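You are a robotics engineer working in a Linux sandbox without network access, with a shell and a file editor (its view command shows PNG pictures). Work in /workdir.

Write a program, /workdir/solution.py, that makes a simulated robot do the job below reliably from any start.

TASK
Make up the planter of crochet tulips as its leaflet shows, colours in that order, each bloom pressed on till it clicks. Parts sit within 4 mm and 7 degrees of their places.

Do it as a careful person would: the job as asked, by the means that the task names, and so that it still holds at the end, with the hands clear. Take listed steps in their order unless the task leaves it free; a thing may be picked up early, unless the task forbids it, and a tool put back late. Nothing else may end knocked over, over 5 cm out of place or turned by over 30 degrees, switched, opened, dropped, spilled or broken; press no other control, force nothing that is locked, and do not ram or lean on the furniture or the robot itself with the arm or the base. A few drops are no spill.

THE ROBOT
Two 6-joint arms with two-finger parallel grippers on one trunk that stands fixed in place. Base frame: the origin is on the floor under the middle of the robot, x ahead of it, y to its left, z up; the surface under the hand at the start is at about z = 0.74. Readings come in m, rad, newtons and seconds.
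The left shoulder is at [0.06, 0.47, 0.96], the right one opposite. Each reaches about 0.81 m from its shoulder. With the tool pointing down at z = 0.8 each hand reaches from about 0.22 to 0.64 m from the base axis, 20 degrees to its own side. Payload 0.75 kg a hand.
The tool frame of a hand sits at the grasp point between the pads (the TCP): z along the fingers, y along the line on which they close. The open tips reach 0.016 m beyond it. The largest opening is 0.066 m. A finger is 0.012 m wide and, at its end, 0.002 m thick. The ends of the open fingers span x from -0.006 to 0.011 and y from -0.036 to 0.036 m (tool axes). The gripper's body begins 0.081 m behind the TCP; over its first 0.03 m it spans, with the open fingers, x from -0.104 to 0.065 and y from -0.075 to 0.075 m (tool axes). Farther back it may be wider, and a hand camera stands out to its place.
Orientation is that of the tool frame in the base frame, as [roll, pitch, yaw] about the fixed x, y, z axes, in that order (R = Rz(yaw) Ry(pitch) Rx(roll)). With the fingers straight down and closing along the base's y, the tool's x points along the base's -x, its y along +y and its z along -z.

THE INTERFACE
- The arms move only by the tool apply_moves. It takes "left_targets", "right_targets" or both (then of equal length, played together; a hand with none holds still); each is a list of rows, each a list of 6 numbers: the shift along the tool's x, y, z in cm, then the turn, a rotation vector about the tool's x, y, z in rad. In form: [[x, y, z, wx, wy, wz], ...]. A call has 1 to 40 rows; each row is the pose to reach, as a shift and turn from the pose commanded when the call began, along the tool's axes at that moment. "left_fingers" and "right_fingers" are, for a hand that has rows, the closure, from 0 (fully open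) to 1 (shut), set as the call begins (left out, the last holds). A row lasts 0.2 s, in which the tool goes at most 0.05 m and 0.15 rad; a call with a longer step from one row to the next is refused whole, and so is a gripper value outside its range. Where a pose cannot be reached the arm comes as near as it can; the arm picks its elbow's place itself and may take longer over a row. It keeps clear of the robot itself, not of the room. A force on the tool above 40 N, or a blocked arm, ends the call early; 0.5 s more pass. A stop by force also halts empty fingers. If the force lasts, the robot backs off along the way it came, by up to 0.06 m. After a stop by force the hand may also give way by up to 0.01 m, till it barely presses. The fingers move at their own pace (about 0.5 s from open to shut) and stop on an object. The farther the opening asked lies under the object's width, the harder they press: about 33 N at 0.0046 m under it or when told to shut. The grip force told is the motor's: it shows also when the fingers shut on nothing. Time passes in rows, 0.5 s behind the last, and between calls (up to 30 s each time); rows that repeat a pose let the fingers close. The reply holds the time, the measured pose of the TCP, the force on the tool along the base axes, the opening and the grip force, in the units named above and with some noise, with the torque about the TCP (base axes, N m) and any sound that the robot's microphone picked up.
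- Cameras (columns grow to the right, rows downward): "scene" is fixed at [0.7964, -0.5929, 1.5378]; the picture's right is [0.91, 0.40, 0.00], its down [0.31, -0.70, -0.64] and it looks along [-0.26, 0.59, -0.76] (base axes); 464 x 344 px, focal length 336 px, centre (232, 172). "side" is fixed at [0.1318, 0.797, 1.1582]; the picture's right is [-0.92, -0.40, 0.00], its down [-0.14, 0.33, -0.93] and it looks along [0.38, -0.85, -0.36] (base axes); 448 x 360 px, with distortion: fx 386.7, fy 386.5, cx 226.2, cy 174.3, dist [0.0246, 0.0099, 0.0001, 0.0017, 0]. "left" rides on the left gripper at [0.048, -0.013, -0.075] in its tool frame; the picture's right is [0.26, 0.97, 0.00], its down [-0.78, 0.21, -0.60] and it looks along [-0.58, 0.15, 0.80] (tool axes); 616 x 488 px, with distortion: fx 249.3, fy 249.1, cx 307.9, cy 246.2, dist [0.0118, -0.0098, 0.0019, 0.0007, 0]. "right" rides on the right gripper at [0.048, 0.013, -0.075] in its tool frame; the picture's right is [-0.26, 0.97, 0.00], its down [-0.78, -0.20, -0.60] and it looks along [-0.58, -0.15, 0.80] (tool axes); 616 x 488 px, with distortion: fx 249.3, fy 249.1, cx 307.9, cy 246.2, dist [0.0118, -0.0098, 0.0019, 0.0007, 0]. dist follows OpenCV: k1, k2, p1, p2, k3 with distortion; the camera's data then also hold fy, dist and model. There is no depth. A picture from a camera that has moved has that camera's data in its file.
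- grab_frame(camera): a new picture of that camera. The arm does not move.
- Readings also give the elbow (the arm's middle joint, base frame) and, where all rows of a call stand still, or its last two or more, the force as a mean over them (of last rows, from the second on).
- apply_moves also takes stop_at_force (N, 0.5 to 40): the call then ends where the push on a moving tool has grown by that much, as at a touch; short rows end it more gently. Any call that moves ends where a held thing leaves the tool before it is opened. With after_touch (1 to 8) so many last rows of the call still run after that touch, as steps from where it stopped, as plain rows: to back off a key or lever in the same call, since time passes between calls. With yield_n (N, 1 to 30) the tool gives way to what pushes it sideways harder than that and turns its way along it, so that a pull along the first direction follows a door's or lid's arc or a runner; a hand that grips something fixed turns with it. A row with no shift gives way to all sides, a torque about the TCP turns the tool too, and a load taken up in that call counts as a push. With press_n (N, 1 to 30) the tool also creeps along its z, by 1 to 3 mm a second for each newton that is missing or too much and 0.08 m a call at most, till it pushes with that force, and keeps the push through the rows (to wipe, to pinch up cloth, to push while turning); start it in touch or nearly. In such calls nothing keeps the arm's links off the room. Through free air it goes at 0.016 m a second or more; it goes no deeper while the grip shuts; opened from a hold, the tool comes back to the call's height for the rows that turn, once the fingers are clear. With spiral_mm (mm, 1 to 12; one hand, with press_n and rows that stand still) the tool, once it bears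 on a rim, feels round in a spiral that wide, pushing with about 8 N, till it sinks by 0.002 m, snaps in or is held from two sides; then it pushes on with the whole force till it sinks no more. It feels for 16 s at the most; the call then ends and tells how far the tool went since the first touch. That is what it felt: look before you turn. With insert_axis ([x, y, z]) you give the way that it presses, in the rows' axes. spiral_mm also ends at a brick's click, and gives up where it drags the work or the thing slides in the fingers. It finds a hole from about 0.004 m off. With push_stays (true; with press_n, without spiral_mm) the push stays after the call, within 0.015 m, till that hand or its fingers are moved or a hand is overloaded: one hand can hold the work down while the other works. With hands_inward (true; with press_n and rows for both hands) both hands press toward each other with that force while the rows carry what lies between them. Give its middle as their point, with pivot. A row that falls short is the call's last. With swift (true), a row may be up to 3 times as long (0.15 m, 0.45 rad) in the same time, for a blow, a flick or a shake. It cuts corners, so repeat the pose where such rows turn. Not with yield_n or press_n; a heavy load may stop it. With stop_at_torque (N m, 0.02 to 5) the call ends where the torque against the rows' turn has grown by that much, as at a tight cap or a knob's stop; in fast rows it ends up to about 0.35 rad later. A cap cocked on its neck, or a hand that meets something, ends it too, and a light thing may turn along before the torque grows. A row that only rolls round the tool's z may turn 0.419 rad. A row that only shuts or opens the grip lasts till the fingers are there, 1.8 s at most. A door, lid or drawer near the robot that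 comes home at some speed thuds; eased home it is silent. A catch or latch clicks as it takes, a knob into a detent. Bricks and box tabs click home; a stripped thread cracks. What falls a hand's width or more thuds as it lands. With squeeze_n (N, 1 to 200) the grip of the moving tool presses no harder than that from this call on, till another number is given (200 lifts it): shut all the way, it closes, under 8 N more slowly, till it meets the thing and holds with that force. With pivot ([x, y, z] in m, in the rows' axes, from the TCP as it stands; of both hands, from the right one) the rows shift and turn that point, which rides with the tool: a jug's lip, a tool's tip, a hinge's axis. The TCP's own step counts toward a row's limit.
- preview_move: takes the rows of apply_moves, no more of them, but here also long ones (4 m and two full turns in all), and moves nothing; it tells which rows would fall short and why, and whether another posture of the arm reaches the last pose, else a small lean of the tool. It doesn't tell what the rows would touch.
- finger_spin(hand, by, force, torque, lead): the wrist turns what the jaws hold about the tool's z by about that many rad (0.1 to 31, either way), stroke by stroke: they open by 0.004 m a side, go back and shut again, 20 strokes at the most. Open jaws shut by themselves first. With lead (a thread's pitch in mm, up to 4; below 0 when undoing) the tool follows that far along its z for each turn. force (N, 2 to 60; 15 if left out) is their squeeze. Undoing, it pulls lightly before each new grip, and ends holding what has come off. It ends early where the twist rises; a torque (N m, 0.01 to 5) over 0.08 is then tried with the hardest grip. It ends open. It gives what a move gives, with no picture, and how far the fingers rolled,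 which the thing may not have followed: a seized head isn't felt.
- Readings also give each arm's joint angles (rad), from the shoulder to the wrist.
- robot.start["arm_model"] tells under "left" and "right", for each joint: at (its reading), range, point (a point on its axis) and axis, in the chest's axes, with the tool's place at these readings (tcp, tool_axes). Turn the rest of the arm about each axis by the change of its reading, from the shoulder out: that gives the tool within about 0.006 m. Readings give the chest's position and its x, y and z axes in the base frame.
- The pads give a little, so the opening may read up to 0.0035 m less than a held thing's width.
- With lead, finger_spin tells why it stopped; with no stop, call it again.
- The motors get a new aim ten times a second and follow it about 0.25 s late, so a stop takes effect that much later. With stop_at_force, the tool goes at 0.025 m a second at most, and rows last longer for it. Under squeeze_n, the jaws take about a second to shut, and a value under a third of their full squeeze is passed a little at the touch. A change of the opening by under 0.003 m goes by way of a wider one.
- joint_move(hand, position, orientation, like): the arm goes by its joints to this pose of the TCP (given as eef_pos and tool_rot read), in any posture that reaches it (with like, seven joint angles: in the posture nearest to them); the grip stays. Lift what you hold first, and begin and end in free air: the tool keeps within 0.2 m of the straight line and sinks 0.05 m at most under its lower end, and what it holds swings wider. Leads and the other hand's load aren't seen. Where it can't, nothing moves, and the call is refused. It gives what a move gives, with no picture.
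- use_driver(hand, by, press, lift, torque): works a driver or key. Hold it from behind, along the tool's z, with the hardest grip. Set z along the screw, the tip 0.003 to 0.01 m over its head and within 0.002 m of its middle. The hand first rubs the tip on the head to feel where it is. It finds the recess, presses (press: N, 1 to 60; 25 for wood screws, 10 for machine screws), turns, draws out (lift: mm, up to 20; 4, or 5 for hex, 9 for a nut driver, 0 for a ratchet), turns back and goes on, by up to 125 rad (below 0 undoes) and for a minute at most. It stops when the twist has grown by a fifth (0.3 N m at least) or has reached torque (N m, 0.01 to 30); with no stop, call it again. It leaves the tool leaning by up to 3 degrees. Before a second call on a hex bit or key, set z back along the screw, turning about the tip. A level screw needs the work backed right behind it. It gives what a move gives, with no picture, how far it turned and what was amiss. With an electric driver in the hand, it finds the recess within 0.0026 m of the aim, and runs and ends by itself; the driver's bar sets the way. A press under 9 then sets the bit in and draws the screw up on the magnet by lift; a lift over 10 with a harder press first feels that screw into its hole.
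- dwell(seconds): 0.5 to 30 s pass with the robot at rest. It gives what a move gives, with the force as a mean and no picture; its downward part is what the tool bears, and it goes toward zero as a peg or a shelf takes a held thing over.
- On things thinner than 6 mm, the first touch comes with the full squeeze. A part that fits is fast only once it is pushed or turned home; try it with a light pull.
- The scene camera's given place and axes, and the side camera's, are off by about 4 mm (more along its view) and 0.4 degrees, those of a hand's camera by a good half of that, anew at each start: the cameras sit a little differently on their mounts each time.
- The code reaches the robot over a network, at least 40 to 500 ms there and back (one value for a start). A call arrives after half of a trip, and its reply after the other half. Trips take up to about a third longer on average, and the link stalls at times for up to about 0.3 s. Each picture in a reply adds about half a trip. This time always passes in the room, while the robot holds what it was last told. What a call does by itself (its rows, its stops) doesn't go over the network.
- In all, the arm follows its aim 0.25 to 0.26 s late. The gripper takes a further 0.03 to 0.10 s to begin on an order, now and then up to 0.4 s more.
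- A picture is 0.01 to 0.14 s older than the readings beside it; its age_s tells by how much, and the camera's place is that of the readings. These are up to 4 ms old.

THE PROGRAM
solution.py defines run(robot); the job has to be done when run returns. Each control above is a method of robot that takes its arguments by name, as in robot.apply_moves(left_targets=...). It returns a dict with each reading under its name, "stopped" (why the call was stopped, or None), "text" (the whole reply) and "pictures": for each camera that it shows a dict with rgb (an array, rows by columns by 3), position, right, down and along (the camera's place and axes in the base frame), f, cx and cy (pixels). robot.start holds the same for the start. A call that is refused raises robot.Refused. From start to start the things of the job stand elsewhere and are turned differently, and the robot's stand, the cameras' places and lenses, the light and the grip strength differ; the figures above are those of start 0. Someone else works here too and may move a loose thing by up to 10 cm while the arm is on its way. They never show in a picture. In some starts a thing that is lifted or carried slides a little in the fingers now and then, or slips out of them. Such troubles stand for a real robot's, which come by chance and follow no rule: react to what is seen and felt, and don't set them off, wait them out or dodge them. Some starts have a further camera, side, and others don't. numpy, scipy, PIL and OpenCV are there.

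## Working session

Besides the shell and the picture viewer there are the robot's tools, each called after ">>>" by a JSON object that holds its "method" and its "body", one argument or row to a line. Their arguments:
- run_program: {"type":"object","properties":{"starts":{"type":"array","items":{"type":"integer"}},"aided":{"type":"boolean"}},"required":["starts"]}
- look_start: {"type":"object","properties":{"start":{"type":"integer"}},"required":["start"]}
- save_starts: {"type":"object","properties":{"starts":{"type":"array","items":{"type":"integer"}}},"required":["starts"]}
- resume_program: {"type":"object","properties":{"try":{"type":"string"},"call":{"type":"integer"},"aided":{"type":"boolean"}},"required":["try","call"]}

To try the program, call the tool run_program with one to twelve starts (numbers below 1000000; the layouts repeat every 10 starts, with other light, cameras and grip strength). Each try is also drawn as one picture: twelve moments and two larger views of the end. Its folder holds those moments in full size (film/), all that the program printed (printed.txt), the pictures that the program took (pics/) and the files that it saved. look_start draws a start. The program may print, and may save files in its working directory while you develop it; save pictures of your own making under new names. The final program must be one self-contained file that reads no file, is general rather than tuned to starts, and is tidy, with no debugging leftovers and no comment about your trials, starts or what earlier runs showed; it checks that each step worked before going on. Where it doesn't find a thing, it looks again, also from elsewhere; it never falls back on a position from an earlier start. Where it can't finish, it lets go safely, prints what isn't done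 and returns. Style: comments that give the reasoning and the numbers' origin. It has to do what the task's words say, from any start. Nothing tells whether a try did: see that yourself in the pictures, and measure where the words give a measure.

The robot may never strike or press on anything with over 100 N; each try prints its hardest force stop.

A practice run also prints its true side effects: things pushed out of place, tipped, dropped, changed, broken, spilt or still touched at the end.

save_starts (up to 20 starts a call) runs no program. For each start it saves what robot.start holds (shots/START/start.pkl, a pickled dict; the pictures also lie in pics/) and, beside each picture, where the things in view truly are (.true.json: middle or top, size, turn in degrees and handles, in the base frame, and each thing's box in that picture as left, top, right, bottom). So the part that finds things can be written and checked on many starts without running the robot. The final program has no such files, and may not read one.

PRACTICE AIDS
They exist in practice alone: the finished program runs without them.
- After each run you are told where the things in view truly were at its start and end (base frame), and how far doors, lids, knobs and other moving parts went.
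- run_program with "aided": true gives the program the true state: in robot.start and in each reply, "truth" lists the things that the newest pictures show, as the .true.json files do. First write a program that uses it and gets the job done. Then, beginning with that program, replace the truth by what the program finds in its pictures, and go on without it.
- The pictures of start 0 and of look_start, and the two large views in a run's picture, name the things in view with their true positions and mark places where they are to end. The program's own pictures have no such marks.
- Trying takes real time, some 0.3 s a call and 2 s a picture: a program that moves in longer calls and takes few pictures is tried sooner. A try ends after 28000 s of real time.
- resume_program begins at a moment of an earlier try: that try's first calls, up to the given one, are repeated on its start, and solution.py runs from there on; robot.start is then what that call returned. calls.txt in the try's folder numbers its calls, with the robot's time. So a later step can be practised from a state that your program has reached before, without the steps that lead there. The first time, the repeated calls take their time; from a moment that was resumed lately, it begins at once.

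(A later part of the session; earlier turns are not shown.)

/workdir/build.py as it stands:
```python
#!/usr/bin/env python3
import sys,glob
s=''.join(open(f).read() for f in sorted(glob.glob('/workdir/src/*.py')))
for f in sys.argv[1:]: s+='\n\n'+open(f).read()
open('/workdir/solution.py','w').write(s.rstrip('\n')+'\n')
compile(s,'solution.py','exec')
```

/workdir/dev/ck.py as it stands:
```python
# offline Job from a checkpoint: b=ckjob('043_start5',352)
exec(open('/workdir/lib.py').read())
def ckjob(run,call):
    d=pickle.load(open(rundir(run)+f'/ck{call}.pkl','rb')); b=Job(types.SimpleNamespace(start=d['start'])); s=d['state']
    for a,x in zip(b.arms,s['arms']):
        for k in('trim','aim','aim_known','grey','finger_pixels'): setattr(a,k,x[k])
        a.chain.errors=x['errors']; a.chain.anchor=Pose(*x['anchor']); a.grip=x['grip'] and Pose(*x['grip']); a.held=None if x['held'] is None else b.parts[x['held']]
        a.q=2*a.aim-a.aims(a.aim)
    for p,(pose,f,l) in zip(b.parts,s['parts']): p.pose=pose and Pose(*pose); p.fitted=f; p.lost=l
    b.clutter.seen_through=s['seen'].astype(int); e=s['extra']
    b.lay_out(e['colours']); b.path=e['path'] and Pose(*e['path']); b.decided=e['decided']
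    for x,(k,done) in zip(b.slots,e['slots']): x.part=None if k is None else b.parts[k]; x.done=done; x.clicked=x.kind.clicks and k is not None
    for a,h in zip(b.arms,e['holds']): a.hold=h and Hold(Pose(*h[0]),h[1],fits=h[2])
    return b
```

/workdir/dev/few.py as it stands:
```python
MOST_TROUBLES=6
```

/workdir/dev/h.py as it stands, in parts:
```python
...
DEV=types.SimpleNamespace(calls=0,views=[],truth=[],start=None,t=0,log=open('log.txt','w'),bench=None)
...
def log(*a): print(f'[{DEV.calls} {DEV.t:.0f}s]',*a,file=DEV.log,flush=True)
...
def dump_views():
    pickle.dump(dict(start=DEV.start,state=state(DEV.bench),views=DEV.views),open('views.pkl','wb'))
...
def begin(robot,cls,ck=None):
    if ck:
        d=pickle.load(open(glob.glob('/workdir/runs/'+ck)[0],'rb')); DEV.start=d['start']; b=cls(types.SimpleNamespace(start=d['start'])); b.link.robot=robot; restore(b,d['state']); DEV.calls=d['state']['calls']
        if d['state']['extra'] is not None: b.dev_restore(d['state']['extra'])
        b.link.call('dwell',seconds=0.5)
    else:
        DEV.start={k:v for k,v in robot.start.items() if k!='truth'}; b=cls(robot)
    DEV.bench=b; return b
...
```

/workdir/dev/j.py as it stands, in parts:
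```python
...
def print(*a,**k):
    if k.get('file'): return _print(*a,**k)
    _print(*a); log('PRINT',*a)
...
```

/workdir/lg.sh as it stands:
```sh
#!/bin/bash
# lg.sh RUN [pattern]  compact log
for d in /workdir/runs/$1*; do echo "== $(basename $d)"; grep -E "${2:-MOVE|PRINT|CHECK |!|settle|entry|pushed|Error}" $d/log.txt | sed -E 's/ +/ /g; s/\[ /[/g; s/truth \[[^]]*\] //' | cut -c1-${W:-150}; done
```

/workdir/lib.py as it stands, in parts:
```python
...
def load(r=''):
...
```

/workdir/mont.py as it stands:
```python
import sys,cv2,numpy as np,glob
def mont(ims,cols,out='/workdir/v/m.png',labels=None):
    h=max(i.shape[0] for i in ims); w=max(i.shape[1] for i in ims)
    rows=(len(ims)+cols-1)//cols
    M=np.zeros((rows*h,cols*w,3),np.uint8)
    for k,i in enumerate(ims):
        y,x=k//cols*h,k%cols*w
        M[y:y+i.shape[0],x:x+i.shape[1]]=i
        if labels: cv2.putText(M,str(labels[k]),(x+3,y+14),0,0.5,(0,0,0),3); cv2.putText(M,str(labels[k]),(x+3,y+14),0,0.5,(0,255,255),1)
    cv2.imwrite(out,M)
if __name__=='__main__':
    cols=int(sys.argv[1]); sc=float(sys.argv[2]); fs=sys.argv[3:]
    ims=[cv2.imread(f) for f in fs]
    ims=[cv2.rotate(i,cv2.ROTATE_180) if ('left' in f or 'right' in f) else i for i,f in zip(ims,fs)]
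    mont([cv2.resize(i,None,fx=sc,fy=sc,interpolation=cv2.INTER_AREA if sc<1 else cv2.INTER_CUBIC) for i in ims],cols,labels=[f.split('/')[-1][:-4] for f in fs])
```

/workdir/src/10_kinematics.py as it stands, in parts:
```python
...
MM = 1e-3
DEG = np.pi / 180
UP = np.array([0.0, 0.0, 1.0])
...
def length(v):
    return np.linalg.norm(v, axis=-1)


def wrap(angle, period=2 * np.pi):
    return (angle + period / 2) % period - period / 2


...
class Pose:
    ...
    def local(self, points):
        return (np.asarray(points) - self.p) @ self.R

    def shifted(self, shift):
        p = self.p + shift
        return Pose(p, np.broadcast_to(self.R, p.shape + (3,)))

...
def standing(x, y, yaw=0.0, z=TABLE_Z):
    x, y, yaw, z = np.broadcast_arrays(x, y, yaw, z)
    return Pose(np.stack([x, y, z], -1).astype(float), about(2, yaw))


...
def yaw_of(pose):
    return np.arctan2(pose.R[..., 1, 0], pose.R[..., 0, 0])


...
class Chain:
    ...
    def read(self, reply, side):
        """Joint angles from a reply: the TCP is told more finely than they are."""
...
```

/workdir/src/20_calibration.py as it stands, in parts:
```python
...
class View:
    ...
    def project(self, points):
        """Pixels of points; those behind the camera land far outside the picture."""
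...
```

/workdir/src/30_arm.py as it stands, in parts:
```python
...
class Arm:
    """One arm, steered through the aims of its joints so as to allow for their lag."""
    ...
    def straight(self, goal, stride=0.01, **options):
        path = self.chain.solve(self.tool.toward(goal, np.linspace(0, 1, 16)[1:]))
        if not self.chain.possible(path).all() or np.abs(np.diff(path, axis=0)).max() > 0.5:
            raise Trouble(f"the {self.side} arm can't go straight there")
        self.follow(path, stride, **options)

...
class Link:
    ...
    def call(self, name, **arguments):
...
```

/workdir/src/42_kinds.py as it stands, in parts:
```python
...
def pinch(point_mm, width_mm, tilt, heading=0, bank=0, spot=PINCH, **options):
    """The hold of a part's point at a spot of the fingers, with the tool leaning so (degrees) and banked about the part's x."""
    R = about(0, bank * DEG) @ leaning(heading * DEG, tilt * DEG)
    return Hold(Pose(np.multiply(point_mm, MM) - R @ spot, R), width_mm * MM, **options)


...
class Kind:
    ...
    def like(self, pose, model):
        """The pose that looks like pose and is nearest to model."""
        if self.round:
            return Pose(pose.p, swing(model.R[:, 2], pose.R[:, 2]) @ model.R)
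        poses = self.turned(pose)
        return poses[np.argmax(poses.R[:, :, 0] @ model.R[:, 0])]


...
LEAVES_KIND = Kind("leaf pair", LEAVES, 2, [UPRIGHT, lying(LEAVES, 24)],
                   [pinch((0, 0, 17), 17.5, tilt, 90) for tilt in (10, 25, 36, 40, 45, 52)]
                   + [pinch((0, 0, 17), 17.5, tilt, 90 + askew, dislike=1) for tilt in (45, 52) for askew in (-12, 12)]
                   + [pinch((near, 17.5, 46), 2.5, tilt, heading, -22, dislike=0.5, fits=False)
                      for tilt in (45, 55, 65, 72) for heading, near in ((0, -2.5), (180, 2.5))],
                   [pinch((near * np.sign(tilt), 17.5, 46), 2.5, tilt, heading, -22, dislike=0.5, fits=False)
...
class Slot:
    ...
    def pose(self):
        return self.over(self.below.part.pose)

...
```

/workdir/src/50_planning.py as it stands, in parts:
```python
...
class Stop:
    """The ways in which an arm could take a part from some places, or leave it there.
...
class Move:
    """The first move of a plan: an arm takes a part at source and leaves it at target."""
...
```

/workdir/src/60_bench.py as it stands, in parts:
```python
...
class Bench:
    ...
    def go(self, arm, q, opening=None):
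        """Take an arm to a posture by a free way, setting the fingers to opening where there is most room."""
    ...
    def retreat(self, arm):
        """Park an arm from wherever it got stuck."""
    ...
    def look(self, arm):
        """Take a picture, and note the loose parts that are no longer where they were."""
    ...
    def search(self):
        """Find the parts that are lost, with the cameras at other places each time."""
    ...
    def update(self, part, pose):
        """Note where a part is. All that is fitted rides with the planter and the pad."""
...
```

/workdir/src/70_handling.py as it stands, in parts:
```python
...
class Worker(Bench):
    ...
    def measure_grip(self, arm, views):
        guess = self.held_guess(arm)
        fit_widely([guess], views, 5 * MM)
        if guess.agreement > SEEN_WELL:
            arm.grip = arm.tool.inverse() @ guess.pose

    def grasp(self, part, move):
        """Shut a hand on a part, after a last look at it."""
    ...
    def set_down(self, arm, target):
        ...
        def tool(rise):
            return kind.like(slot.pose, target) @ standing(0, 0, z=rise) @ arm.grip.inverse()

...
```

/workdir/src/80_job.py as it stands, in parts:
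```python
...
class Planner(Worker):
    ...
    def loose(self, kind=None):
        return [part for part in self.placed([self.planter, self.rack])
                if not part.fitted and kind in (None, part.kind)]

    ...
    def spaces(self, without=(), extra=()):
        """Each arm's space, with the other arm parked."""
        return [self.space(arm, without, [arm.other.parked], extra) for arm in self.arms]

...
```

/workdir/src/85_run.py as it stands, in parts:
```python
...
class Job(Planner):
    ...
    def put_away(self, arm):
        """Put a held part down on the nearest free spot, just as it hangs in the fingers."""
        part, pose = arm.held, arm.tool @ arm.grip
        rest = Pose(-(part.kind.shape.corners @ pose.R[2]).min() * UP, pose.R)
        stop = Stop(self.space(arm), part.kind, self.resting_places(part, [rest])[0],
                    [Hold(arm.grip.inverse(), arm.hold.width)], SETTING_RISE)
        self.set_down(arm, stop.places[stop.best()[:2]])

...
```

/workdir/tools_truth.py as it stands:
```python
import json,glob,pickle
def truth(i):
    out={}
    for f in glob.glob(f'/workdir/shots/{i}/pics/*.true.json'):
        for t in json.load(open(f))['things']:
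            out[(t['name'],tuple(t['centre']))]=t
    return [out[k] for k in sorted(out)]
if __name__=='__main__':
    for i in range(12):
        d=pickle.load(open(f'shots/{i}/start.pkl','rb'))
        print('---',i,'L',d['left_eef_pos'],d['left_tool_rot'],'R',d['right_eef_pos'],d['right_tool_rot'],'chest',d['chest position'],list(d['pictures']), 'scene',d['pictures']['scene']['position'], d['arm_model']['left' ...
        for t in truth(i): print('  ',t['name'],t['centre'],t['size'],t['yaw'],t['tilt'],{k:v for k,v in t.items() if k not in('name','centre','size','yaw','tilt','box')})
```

View /workdir/v/m.png

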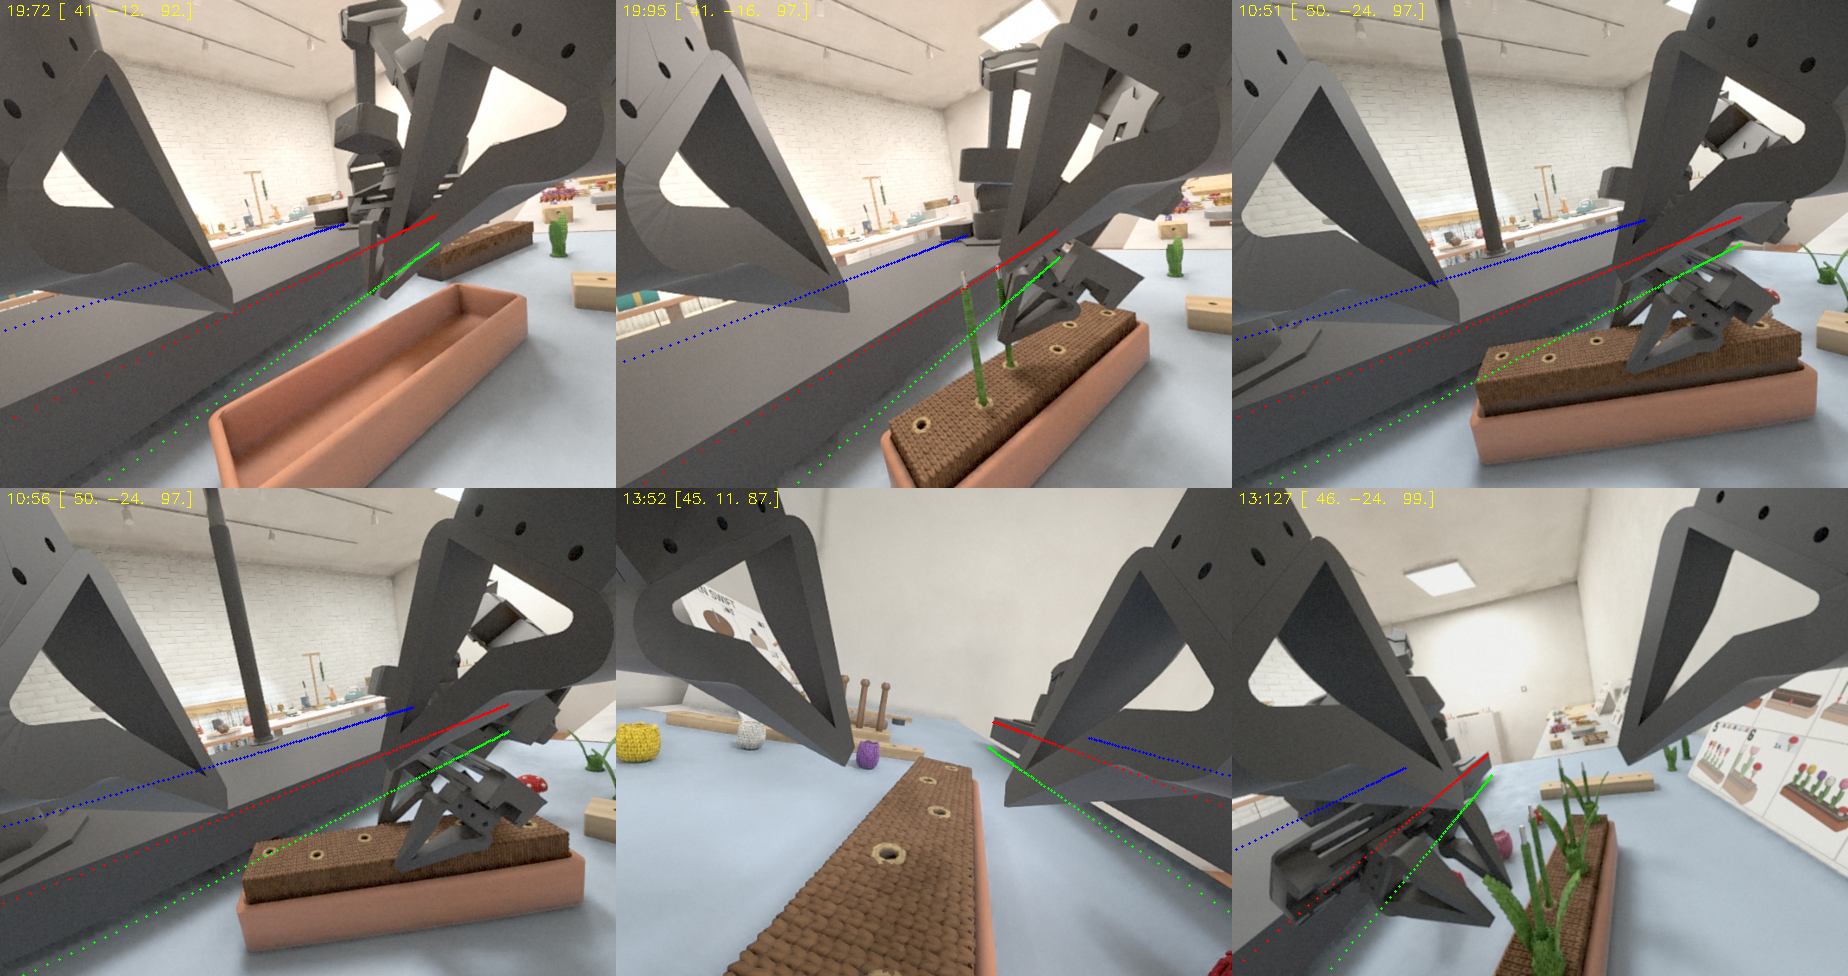

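```bash
cd /workdir && cat src/45_finding.py; grep -n "class Clutter" -A48 src/*.py | head -5
```

```text
# ----------------------------------------------------------------------------
# Finding parts anywhere on the table
# ----------------------------------------------------------------------------

class Slices:
    """What some views say about level slices of the space above the table.

    A point is inside a part if most views show the part's colour there. A view
    that shows the table there tells strongly that it is empty, while any other
    colour may just be something in front.
    """
    CELL = 3 * MM

    def __init__(self, views, low=(0.17, -0.55), high=(0.82, 0.68)):
        self.views, self.counts = views, {}
        self.cells = np.stack(np.meshgrid(*map(np.arange, low, high, [self.CELL] * 2), indexing="ij"), -1)

    def support(self, height, accepts):
        if height not in self.counts:
            points = np.insert(self.cells, 2, TABLE_Z + height, axis=-1)
            labels = np.array([view.labels_at(view.project(points)) for view in self.views], np.uint8)
            self.counts[height] = np.stack([(labels == k).sum(0, np.uint8) for k in COLOUR.values()], -1)
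        against = np.array([{"table": 2.0, "hidden": 0.0}.get(name, 0.5) for name in COLOUR]) * ~accepts
        votes = self.counts[height] @ accepts.astype(np.float32)
        return (votes / (votes + self.counts[height] @ against + 0.5)).astype(np.float32)

    def candidates(self, shape, rest, yaws, count):
        """The likeliest poses of a shape that lies as in rest, turned by one of the yaws."""
        heights = rest.place(shape.skin)[:, 2]
        heights = np.unique(np.maximum(np.round(np.percentile(heights, [25, 50, 75]) / (4 * MM)), 1)) * 4 * MM
        radius = int(length(rest.place(shape.corners)[:, :2]).max() / self.CELL) + 5
        patch = np.stack(np.meshgrid(*[np.arange(-radius, radius + 1) * self.CELL] * 2, indexing="ij"), -1)
        scores = np.zeros((len(yaws),) + self.cells.shape[:2], np.float32)
        for height in heights:
            gaps = shape.gaps(rest.local(np.insert(patch, 2, height, axis=-1)))
            core, ring = gaps.min(-1) < 0.5 * MM, np.abs(gaps.min(-1) - 9 * MM) < 3 * MM
            support = self.support(height, shape.accepts[gaps.argmin(-1)[core]].any(0))
            stencil = (core / max(core.sum(), 1) - ring / ring.sum()).astype(np.float32) / len(heights)
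            for score, yaw in zip(scores, yaws):
                turning = cv2.getRotationMatrix2D((radius, radius), yaw / DEG, 1)
                score += cv2.filter2D(support, -1, cv2.warpAffine(stencil, turning, stencil.shape))
        best = scores.max(0)
        peaks = np.argwhere((best == ndimage.maximum_filter(best, 7)) & (best > 0.12))
        peaks = peaks[np.argsort(-best[tuple(peaks.T)])][:count]
        return [standing(*self.cells[i, j], yaws[scores[:, i, j].argmax()]) @ rest for i, j in peaks]

    def find(self, kind, count, rests, taken=()):
        """Up to count fitted guesses of a kind, the best first, apart from the parts in taken."""
        guesses = []
        for rest in rests:
            upright = abs(rest.R[2, 2]) > 0.99
            period = 2 * np.pi / (kind.turns if upright else 1)
            yaws = [0] if upright and kind.round else np.arange(0, period, 7 * MM / length(kind.shape.corners[:, :2]).max())
            for pose in self.candidates(kind.shape, rest, yaws, count + len(taken) + 2):
                lean = 4 if kind is STEM_KIND or not upright else 0.5  # stems stand loose in their rack
                guesses.append(Guess(kind.shape, pose, spread((8, 8, 5), (lean, lean, 10)), screens=taken))
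                fit(guesses[-1:], self.views)
        found, others = [], [(part.kind.shape, part.pose) for part in taken]
        for guess in sorted(guesses, key=lambda guess: -guess.agreement):
            skin = guess.pose.place(kind.shape.skin)
            shared = max([np.mean(shape.gap(pose.local(skin)) < 3 * MM) for shape, pose in others], default=0)
            if guess.agreement > 0.35 and shared < 0.3 and len(found) < count:
                found.append(guess)
                others.append((kind.shape, guess.pose))
        return found


def read_leaflet(views):
    """The blooms' colours from left to right, or None if the leaflet is not seen well.

    Its panel "from above" shows the planter as a dark bar with a disc over each hole.
    """
    names = list(BLOOMS)
    corners = np.float32([(1, 1), (1, -1), (-1, -1), (-1, 1)]) * PLANTER.corners.max(0)[:2].astype(np.float32)
    dots = np.array(list(itertools.product((-5, 0, 5), repeat=2))) * MM
    votes = np.zeros((6, len(names)))
    for view in views:
        ink = ~np.isin(view.labels, [COLOUR[name] for name in ("white", "table", "hidden")])
        ink = cv2.morphologyEx(ink.astype(np.uint8), cv2.MORPH_CLOSE, np.ones((3, 3)))
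        for contour in cv2.findContours(ink, cv2.RETR_LIST, cv2.CHAIN_APPROX_NONE)[0]:
            hull = cv2.convexHull(contour)
            quad = cv2.approxPolyDP(hull, 0.025 * cv2.arcLength(hull, True), True)[:, 0].astype(np.float32)
            if len(quad) != 4 or cv2.contourArea(contour) < max(300, 0.8 * cv2.contourArea(hull)):
                continue
            # Begin with the short side that is farther to the left, and go round clockwise.
            sides, middles = length(np.roll(quad, -1, axis=0) - quad), view.rays((np.roll(quad, -1, axis=0) + quad) / 2)
            quad = np.roll(quad, -max(np.argsort(sides)[:2], key=lambda k: np.arctan2(*middles[k, 1::-1])), axis=0)
            discs = cv2.perspectiveTransform(HOLES[:, None, :2] + dots, cv2.getPerspectiveTransform(corners, quad))
            shares = (view.labels_at(discs)[..., None] == [COLOUR[name] for name in names]).mean(1)
            if shares[5, names.index("red")] > 0.3 and (shares[:5].max(0) > 0.3).sum() >= 4:
                votes += shares
    slots, colours = linear_sum_assignment(votes[:5], maximize=True)
    return [names[k] for k in colours] if (votes[slots, colours] > 0.6).sum() >= 4 else None


def level_gaps(things, points, most=0.1):
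    """How far each point is from the nearest of things, seen from above."""
    cells = np.unique(np.round(things[:, :2] / (3 * MM)), axis=0) * 3 * MM
    return cKDTree(cells).query(points[..., :2], distance_upper_bound=most)[0].clip(max=most)


class Clutter:
    """Everything else on the table: a block of space, from which each view carves what it sees through."""
    CELL = 10 * MM

    def __init__(self):
        self.cells = np.moveaxis(np.mgrid[0.1:0.92:self.CELL, -0.78:0.8:self.CELL,
                                          TABLE_Z + self.CELL / 2:TABLE_Z + 0.15:self.CELL], 0, -1)
        self.seen_through = np.zeros(self.cells.shape[:3], int)

    @property
    def filled(self):
        """One view may err, two don't; and nothing floats."""
        return np.logical_and.accumulate(self.seen_through < 2, axis=2)

    def carve(self, view):
        filled = self.filled
        self.seen_through[filled] += view.shows_table(self.cells[filled])

    def forget(self, parts):
        """Parts that are known by their shapes are no clutter, nor are the strips of table that they hide."""
        gaps = level_gaps(np.vstack([part.skin for part in parts]), self.cells[:, :, 0])
        self.seen_through[gaps < 15 * MM] = 2
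        patches, count = ndimage.label(self.filled[..., 0])
        self.seen_through[ndimage.maximum(gaps, patches, np.arange(count + 1))[patches] < 45 * MM] = 2

    @property
    def skin(self):
        return self.cells[self.filled & ~ndimage.binary_erosion(self.filled)]
src/45_finding.py:104:class Clutter:
src/45_finding.py-105-    """Everything else on the table: a block of space, from which each view carves what it sees through."""
src/45_finding.py-106-    CELL = 10 * MM
src/45_finding.py-107-
src/45_finding.py-108-    def __init__(self):
```

```bash
cd /workdir && export OMP_NUM_THREADS=1 OPENBLAS_NUM_THREADS=1 && cat > /tmp/a.py <<'E'
exec(open('/workdir/lib.py').read())
# rays through the trunk's upper front edge (pixels of the rotated pictures)
obs={(19,72):[(10,378),(200,312)],(19,95):[(10,448),(250,312)],(10,51):[(10,392),(330,279)]}
for (s,k),P in obs.items():
    link,V,st=load('046_start%d'%s); v=V[k]
    g=cv2.GaussianBlur(v.rgb.astype(np.float32).sum(2),(0,0),1.2)
    best=[]
    for X in np.arange(.10,.2,.002):
        y=np.linspace(-.3,.3,300)
        a=v.project(np.c_[0*y+X,y,0*y+.835]); b=v.project(np.c_[0*y+X,y,0*y+.831])
        ok=(a[:,0]>2)&(a[:,0]<613)&(a[:,1]>2)&(a[:,1]<485)&(v.pose.local(np.c_[0*y+X,y,0*y+.835])[:,2]>.05)
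        d=ndimage.map_coordinates(g,a[ok,::-1].T,order=1)-ndimage.map_coordinates(g,b[ok,::-1].T,order=1)
        best.append((np.median(d),X))
    print(s,k,v.pose.p,sorted(best)[-2:])
E
python3 /tmp/a.py
```

```text
19 72 [ 0.41 -0.12  0.92] [(np.float32(131.6794), np.float64(0.17000000000000007)), (np.float32(136.29292), np.float64(0.16800000000000007))]
19 95 [ 0.41 -0.16  0.97] [(np.float32(105.690765), np.float64(0.17400000000000007)), (np.float32(119.677795), np.float64(0.17200000000000007))]
10 51 [ 0.5  -0.24  0.97] [(np.float32(90.01662), np.float64(0.17000000000000007)), (np.float32(92.07821), np.float64(0.17200000000000007))]
```

```bash
cd /workdir && export OMP_NUM_THREADS=1 OPENBLAS_NUM_THREADS=1 && cat > /tmp/a.py <<'E'
exec(open('/workdir/dev/ck.py').read())
b=ckjob('046_start19',895)
f=b.clutter.filled; h=f.sum(2)
for i in range(12): print('%.2f'%b.clutter.cells[i,0,0,0],''.join('%x'%v for v in h[i,20:140]))
E
python3 /tmp/a.py; sed -n 1,75p src/20_calibration.py
```

```text
0.10 00000000000000000000000000000000000000000000000000000000000fffffffffffffffffffffffffffffffffffffffffffffffffffffffffff00
0.11 000000000000000000000000000000000000000000000000000000000001100fffffffffffffffffffffffffffffffffffffffffffffff2ffff11000
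0.12 0000000000000000000000000000000000000000000000000000000000000000eeeefffffffffffffffffffffffffffffffffffff0fffff002000000
0.13 00000000000000000000000000000000000000000000000000000000000000000001dd3ffffffffffffffffffffffffff00000000000000000000000
0.14 0000000000000000000000000000000000000000000000000000000000000000000111ccffffffffffffffffffff0f2f000000000000000000000000
0.15 000000000000000000000000000000000000000000000000000000000000000000000000000000000000000000000000000000000000000000000000
0.16 000000000000000000000000000000000000000000000000000000000000000000000000000000000000000000000000000000000000000000000000
0.17 000000000000000000000000000000000000000000000000000000000000000000000000000000000000000000000000000000000000000000000000
0.18 000000000000000000000000000000000000000000000000000000000000000000000000000000000000000000000000000000000000000000000000
0.19 000000000000000000000000000000000000000000000000000000000000000000000000000000000000000000000000000000000000000000000000
0.20 000000000000000000000000000000000000000000000000000000000000000000000000000000000000000000000000000000000000000000000000
0.21 000000000000000000000000000000000000000000000000000000000000000000000000000000000000000000000000000000000000000000000000


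# ----------------------------------------------------------------------------
# Pictures, and the calibration of both arms from them
# ----------------------------------------------------------------------------

class View:
    """A hand camera's picture, with the postures in which it was taken."""

    def __init__(self, picture, arm, other):
        self.rgb = np.ascontiguousarray(picture["rgb"], np.uint8)
        self.arm, self.q, self.opening = arm, arm.q.copy(), arm.opening
        self.other = other, other.q.copy(), other.opening
        self.lens = np.array([[picture["f"], 0, picture["cx"]],
                              [0, picture.get("fy", picture["f"]), picture["cy"]], [0, 0, 1]])
        self.distortion = np.array(picture.get("dist", np.zeros(5)), float)
        self.focal = picture["f"]
        self.pose = arm.chain.camera(self.q)

    def project(self, points):
        """Pixels of points; those behind the camera land far outside the picture."""
        x, y, z = np.moveaxis(self.pose.local(points), -1, 0)
        z = np.maximum(z, 1e-3)
        x, y = x / z, y / z
        r2 = np.minimum(x * x + y * y, 3.0)  # the lens model ends at the corners
        k1, k2, p1, p2, k3 = self.distortion
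        radial = 1 + r2 * (k1 + r2 * (k2 + r2 * k3))
        near = r2 < 3.0
        u = x * radial + near * (2 * p1 * x * y + p2 * (r2 + 2 * x * x))
        v = y * radial + near * (2 * p2 * x * y + p1 * (r2 + 2 * y * y))
        return np.stack([u, v], -1) * np.diag(self.lens)[:2] + self.lens[:2, 2]

    def normalised(self, pixels):
        pixels = np.asarray(pixels, float).reshape(-1, 1, 2)
        if not len(pixels):
            return np.zeros((0, 2))
        return cv2.undistortPoints(pixels, self.lens, self.distortion)[:, 0]

    def rays(self, pixels):
        flat = self.normalised(pixels)
        return unit(np.c_[flat, np.ones(len(flat))]) @ self.pose.R.T

    def at_height(self, pixels, z):
        rays = self.rays(pixels)
        return self.pose.p + rays * (z - self.pose.p[2]) / np.minimum(rays[:, 2:], -1e-3)

    def inside(self, pixels, border=2):
        height, width = self.rgb.shape[:2]
        u, v = pixels[..., 0], pixels[..., 1]
        return (u >= border) & (v >= border) & (u <= width - 1 - border) & (v <= height - 1 - border)

    def pixel_size(self, point):
        return length(point - self.pose.p) / self.focal

    @cached_property
    def hands(self):
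        """Mask of the pixels that may show a hand."""
        height, width = self.rgb.shape[:2]
        rows, columns = np.mgrid[1.5:height:4, 1.5:width:4]
        rays = self.rays(np.stack([columns, rows], -1))
        own = self.pose @ self.arm.chain.mount().inverse()
        other, q, opening = self.other
        met = np.minimum(hand_entry(own, self.opening, self.pose.p, rays, 1 * MM, body=False),
                         hand_entry(other.chain.tool(q), opening, self.pose.p, rays, 2 * MM))
        coarse = np.isfinite(met).reshape(rows.shape).astype(np.float32)
        return cv2.resize(coarse, (width, height)) > 0.1

    @cached_property
    def labels(self):
        return label_colours(self.rgb, self.arm.grey, self.hands)

    def labels_at(self, pixels):
        height, width = self.labels.shape
        u, v = np.moveaxis(np.clip(pixels + 0.5, 0, (width - 1, height - 1)).astype(int), -1, 0)
        return np.where(self.inside(pixels), self.labels[v, u], COLOUR["hidden"])
```

```bash
cd /workdir && W=200 ./lg.sh 046_start13 'MOVE|PRINT|CHECK .*leaf|fit .*LEAVES.*STEM|SITE|!|settle' | cut -c1-175 | awk 'NR<8 || NR>17' | head -60
```

```text
== 046_start13
[66 116s] PRINT The leaflet shows, from the left: red, yellow, purple, white, pink
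[66 116s] SITE [42. -2. 74.] 72.87728486644646 True
[66 116s] MOVE white bloom right 3.0 from [54.9 -10.7] rest [65.8 -27.6] h-11 t35 at [0. 0. 24.]
[86 181s] MOVE pad left 3.3 from [43.8 7.5] rest [25.9 26.3] h78 t10 at [0. 0. 42.]
[104 221s] MOVE toadstool left 6.7 from [51.2 22.3] rest [38.7 25.9] h65 t45 at [0. 0. 44.]
[122 253s] MOVE drag left [42. -2. 74.]
[415 782s] MOVE leaf pair left 2.1 from [55.1 42.9] slot 8 [44.4 1. ] h-16 t52 at [0. 0. 17.]
[430 818s] fit [108, 109] LEAVES a0.70 s228 d[-1.6 0.8 -1.2] r[-1.8 1.5 15. ] q0.5 STEM a0.93 s201 d[-0.1 -0.2 0.1] r[-0.1 -0.3 -0. ] q1.0 PAD a0.93 s204 d[-0.8 -0. -0. ] r[-0
[433 820s] fit [110, 111] LEAVES a0.76 s206 d[-0.1 -0.6 0.3] r[-0.3 -0.2 1. ] q0.6 STEM a0.91 s186 d[0.5 -0.3 -0. ] r[-0.2 -0.3 0. ] q1.3 PAD a0.90 s155 d[-0.2 0.3 -0.4] r[-0.
[456 849s] CHECK 8 leaf pair 0.4 False [-0.5 -0.8 -0.3] [-0. 0.1 -5.2] d[6. -1.2 -1. ] yaw-111.0 tilt0 z[0.8, 0.872]
[457 854s] PRINT Trouble: no hand can get at the leaf pair.
[458 860s] PRINT Trouble: no hand can get at the leaf pair.
[458 860s] PRINT Trouble: no hand can get at the leaf pair.
[458 860s] PRINT Trouble: no hand can get at the leaf pair.
[458 860s] PRINT Trouble: no hand can get at the leaf pair.
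[458 860s] MOVE leaf pair left 5.2 from [42.6 58.5] rest [41.5 57.2] h46 t49 at [2.5 17.5 46. ]
[475 894s] MOVE leaf pair left 2.0 from [41.6 57.4] slot 10 [41.7 -8.7] h-15 t52 at [0. 0. 17.]
[489 924s] fit [122, 123] LEAVES a0.75 s206 d[1.4 -0.3 -0.2] r[-0.6 -3.5 -0.1] q0.4 STEM a0.94 s211 d[-0.6 -0. 0.1] r[-0.2 -0.1 -0. ] q1.0 PAD a0.76 s140 d[-0.1 -0.2 -0.1] r[-
[515 958s] CHECK 10 leaf pair 0.3 False [0.3 -1.4 -0.2] [-0. 0. 11.4] d[7.3 -1.5 -0.7] yaw86.0 tilt0 z[0.8, 0.872]
[516 964s] MOVE adjust leaf pair
[536 996s] CHECK 10 leaf pair 1.5 True [0.6 0.4 0.3] [0.2 0.5 -0.7] d[6.9 -2.3 -0.9] yaw74.0 tilt0 z[0.8, 0.872]
[536 996s] MOVE leaf pair left 6.0 from [70.9 41.1] rest [62.4 57.3] h74 t49 at [2.5 17.5 46. ]
[547 1023s] settle miss [-0.7 1.3 -0.9] F [1.7, -0.6, 1.6]
[560 1042s] MOVE leaf pair left 1.9 from [62.8 57.4] slot 7 [44.4 6.1] h-16 t52 at [0. 0. 17.]
[574 1072s] fit [139, 140] LEAVES a0.79 s255 d[-1.7 0.6 -0.5] r[0.7 2.1 -1.4] q0.4 STEM a0.92 s159 d[0.7 -0.4 0.1] r[0.1 -0.1 -0. ] q0.8 PAD a0.70 s96 d[-1.6 -3.1 0.5] r[0. -0
[596 1099s] CHECK 7 leaf pair 0.4 True [1.7 1.3 -0.4] [0.1 0.5 1.1] d[7. -1.6 -1. ] yaw76.0 tilt0 z[0.8, 0.872]
[597 1105s] MOVE leaf pair left 6.8 from [77.8 47.9] rest [64. 49.4] h49 t49 at [2.5 17.5 46. ]
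[620 1145s] MOVE leaf pair left 1.9 from [64.1 49.5] slot 9 [41.5 -3.5] h-15 t52 at [0. 0. 17.]
[634 1178s] fit [151, 152] LEAVES a0.67 s209 d[-0.3 -0.3 -1.1] r[-4.2 -1.5 16. ] q0.4 STEM a0.94 s204 d[0.3 1.3 0. ] r[-0.3 -0.1 -0. ] q1.0 PAD a0.83 s128 d[0.1 1.2 -0.3] r[-0
[637 1180s] fit [153, 154] LEAVES a0.76 s207 d[0. -0.4 0.1] r[-0.4 0. 2. ] q0.5 STEM a0.94 s196 d[0.3 0.1 0.1] r[-0.1 -0.1 0. ] q1.2 PAD a0.76 s79 d[0. 0.2 -0.3] r[-0. 0. 0.] 
[658 1206s] CHECK 9 leaf pair 0.4 False [-1.2 0.5 -0.1] [0.2 0.4 -7. ] d[6.8 -1.5 -0.9] yaw-112.0 tilt0 z[0.8, 0.872]
[659 1212s] MOVE adjust leaf pair
[685 1248s] CHECK 9 leaf pair 1.2 True [0.3 0.5 0.2] [3. -0.6 2.1] d[6.1 -0.2 -0.8] yaw-96.0 tilt0 z[0.8, 0.872]
[685 1248s] MOVE red bloom left 0.0 from [27.6 4.2] slot 11 [47.1 10.6] h-105 t35 at [0. 0. 24.]
[694 1271s] PRINT Trouble: there is no free way for the left arm.
[694 1271s] PRINT While backing off: there is no free way for the left arm.
[696 1283s] MOVE red bloom left 0.0 from [27.8 4.1] slot 11 [47.1 10.6] h-105 t35 at [0.5 -0.7 23.4]
[710 1315s] ! apply_moves ['heard: snap']
[720 1331s] MOVE yellow bloom right 1.6 from [71.9 -18. ] slot 12 [44.5 6.6] h21 t56 at [0. 0. 28.]
[749 1387s] ! apply_moves ['heard: snap']
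[760 1404s] MOVE purple bloom right 0.0 from [48.3 -26.5] slot 13 [44.4 1. ] h74 t35 at [0. 0. 24.]
[781 1444s] ! apply_moves ['heard: snap']
[792 1460s] MOVE adjust purple bloom
[811 1493s] MOVE adjust purple bloom
[833 1529s] MOVE white bloom right 0.0 from [65.7 -27.6] slot 14 [41.5 -3.7] h74 t35 at [0. 0. 24.]
[858 1575s] ! apply_moves ['heard: snap']
[865 1586s] MOVE pink bloom right 0.1 from [32.2 13.3] slot 15 [41.4 -8.9] h74 t35 at [0. 0. 24.]
[891 1631s] ! apply_moves ['heard: snap']
[900 1646s] MOVE adjust pink bloom
[918 1680s] MOVE adjust pink bloom
[929 1699s] settle miss [-2.4 -0.8 -2.4] F [8.5, 3.7, 1.5]
[936 1717s] MOVE adjust pink bloom
[939 1721s] PRINT Trouble: the pink bloom is not where it was.
[939 1721s] PRINT Giving up: too much went wrong
```

```bash
cd /workdir && W=200 ./lg.sh 046_start14 'MOVE .*leaf|PRINT|CHECK .*leaf|fit .*LEAVES.*STEM|SITE|!|settle' | cut -c1-175 | head -36; grep -h -E "SITE" runs/046*/log.txt; grep -c "settle miss" runs/046*/log.txt
```

```text
== 046_start14
[66 126s] PRINT The leaflet shows, from the left: red, yellow, purple, white, pink
[66 126s] SITE [48. 4. 74.] 80.94802642967991 True
[382 775s] MOVE leaf pair left 2.3 from [43.7 55.6] slot 6 [51. 17.2] h-8 t52 at [0. 0. 17.]
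[397 813s] fit [100, 101] LEAVES a0.82 s237 d[-1.6 0.3 -0.1] r[0.5 2.7 -1.2] q0.4 STEM a0.91 s121 d[0. 0.8 0.2] r[0.3 -0.5 -0. ] q1.9 PAD a0.65 s19 d[-0.1 1. -0. ] r[-0. -0. 0
[419 843s] CHECK 6 leaf pair 0.5 True [-0.5 -0.8 0.2] [0.3 0.5 0.9] d[2.2 0.5 -1. ] yaw82.0 tilt0 z[0.8, 0.872]
[420 849s] MOVE leaf pair left 2.3 from [35.3 43. ] slot 8 [49.6 7.4] h-8 t52 at [0. 0. 17.]
[433 878s] fit [108, 109] LEAVES a0.75 s199 d[-0.5 0.2 -0. ] r[0.3 1.4 -0.1] q0.5 STEM a0.88 s84 d[-0.1 0.3 -0.1] r[-0. -0.1 -0. ] q1.9 PAD a0.90 s93 d[-0.6 0.2 -0.4] r[-0. 0.
[454 904s] CHECK 8 leaf pair 0.5 True [-0.4 0.1 0.5] [0.4 0.2 1.2] d[1.6 0.3 -1.3] yaw82.0 tilt0 z[0.8, 0.872]
[455 910s] MOVE leaf pair left 2.4 from [62.3 47.1] slot 10 [48. -2.5] h-9 t52 at [0. 0. 17.]
[470 947s] fit [116, 117] LEAVES a0.75 s211 d[-3.9 0.8 0.4] r[-0.7 -1.8 0.5] q0.5 STEM a0.93 s147 d[-0.1 0. 0.1] r[0.1 0.1 -0. ] q1.0 PAD a0.79 s134 d[0.3 -0.9 -0.2] r[0. -0. 
[492 976s] CHECK 10 leaf pair 0.4 False [-1.6 -0.3 0.1] [0.1 -0.1 -6.3] d[2. 0. -0.6] yaw75.0 tilt0 z[0.8, 0.872]
[493 982s] MOVE adjust leaf pair
[512 1015s] CHECK 10 leaf pair 1.6 True [0.1 1.3 -1.7] [2.9 1. 2. ] d[-0.4 1.6 1.1] yaw90.0 tilt0 z[0.8, 0.872]
[512 1015s] MOVE leaf pair left 2.8 from [68.4 56.8] slot 7 [48.7 12.6] h-8 t36 at [-0. 0. 17.]
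[529 1053s] fit [129, 130] LEAVES a0.85 s218 d[-0.2 0. -0.3] r[-0. 0.8 -0.8] q0.4 STEM a0.94 s162 d[-0.4 0.3 0.1] r[0.1 -0.4 0. ] q1.4 PAD a0.93 s136 d[-0.5 0.2 -0.1] r[-0. -0
[552 1085s] CHECK 7 leaf pair 0.9 True [0.2 1. 1. ] [-0.1 -0.3 0.1] d[2.4 0.6 -1.6] yaw-98.0 tilt0 z[0.8, 0.872]
[553 1091s] MOVE leaf pair left 6.1 from [67.4 28. ] rest [66. 48.1] h35 t49 at [-2.5 17.5 46. ]
[572 1131s] MOVE leaf pair left 1.9 from [66.2 48. ] slot 9 [47.2 2.7] h-8 t52 at [0. 0. 17.]
[587 1167s] fit [141, 142] LEAVES a0.78 s259 d[-0.3 -0.2 -0.5] r[-0.6 0. 1. ] q0.4 STEM a0.93 s145 d[-0.4 0.4 0.1] r[-0.1 -0.5 -0. ] q0.9 PAD a0.80 s97 d[-0.5 -0.1 -0.3] r[0. 
[607 1191s] CHECK 9 leaf pair 0.4 True [-0.6 2.2 -0.3] [0.6 -0.1 1.1] d[1.9 0.2 -0.3] yaw-98.0 tilt0 z[0.8, 0.872]
[633 1248s] ! apply_moves ['heard: snap']
[698 1377s] ! apply_moves ['heard: snap']
[753 1490s] ! apply_moves ['heard: snap']
[786 1551s] ! apply_moves ['heard: snap']
[820 1617s] ! apply_moves ['heard: snap']
[866 1698s] settle miss [-1.7 1. 0.2] F [13.4, 7.5, 0.4]
[897 1765s] PRINT Trouble: the pink bloom is not where it was.
[959 1892s] PRINT Trouble: no hand can get at the pink bloom.
[959 1892s] PRINT Trouble: there is no way to fit the toadstool.
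[959 1892s] PRINT Trouble: there is no way to fit the toadstool.
[959 1892s] PRINT Trouble: there is no way to fit the toadstool.
[959 1892s] PRINT Trouble: there is no way to fit the toadstool.
[959 1892s] PRINT Trouble: there is no way to fit the toadstool.
[959 1892s] PRINT Giving up: too much went wrong
[66 147s] SITE [32. -8. 74.] 56.3127575954616 True
[67 138s] SITE [52.  6. 74.] 100.22161786759052 True
[66 123s] SITE [38.  4. 74.] 177.21451341170518 True
[66 116s] SITE [42. -2. 74.] 72.87728486644646 True
[66 126s] SITE [48.  4. 74.] 80.94802642967991 True
[66 142s] SITE [52. -2. 74.] 73.08891937320183 True
[66 141s] SITE [46. -4. 74.] 66.97412942914583 True
[66 131s] SITE [32. -2. 74.] 75.06252532980389 True
[66 133s] SITE [30. -2. 74.] 80.96469318664803 True
[66 118s] SITE [30.  6. 74.] 74.13268416592946 True
runs/046_start10/log.txt:5
runs/046_start11/log.txt:5
runs/046_start12/log.txt:2
runs/046_start13/log.txt:2
runs/046_start14/log.txt:1
runs/046_start15/log.txt:3
runs/046_start16/log.txt:4
runs/046_start17/log.txt:3
runs/046_start18/log.txt:3
runs/046_start19/log.txt:2
```

```bash
cd /workdir
cat > dev/e_roll.py <<'E'
def run(robot):
    job=begin(robot,Dev,None)
    try:
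        job.begin()
        fingers=Arm.fingers
        for askew,squeeze in [(0,200),(5,200),(-5,200),(15,200),(-15,200),(0,10),(5,10),(-5,10),(10,200),(10,10)]:
            holds=[pinch((0,0,17),17.5,t,90+askew) for t in (36,40,45,52)]
            best=None
            for part in job.loose(LEAVES_KIND):
                for sp in job.spaces([part]):
                    st=Stop(sp,LEAVES_KIND,part.pose[None],holds); w=st.best()
                    if best is None or st.cost[w]<best[0]: best=st.cost[w],part,Move(0,sp.arm,holds[w[2]],st.places[w[:2]])
            c,part,m=best; arm=m.arm
            if not np.isfinite(c): log('ROLL none',askew); continue
            Arm.fingers=lambda s,o,q=squeeze: fingers(s,o,q if o==0 else 200)
            out=[]
            def note():
                arm.look(); p=(arm.tool@arm.grip).p
                t=min([t for t in DEV.truth if 'leaf' in t['name']],key=lambda t:length(np.array(t['centre'])[:2]-p[:2]))
                y=arm.tool.R[:,1]; out.append('%.0f/t%d/%.1f'%(wrap(t['yaw']*DEG-np.arctan2(y[1],y[0]),np.pi)/DEG,t['tilt'],arm.opening/MM))
            try:
                home=part.pose
                job.grasp(part,m); note()
                arm.straight(arm.tool.shifted(UP*30*MM),stride=0.006); note()
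                q=arm.q.copy()
                job.go(arm,arm.parked*.5+q*.5); note(); job.go(arm,q); note()
                for _ in range(2): job.link.call('dwell',seconds=15); note()
                job.measure_grip(arm,[job.look(arm)])
                job.set_down(arm,LEAVES_KIND.like(standing(*home.p[:2],yaw_of(home)),arm.tool@arm.grip))
            except Trouble as t:
                log('ROLL trouble',t)
                if arm.held: job.put_away(arm)
                job.retreat(arm); job.search()
            log('ROLL',askew,squeeze,arm.side,m.hold.tilt,*out)
    except Exception: log(traceback.format_exc()); raise
    finally: dump_views()
E
./build.py dev/h.py dev/j.py dev/few.py dev/e_roll.py
```

```text
(no output)
```

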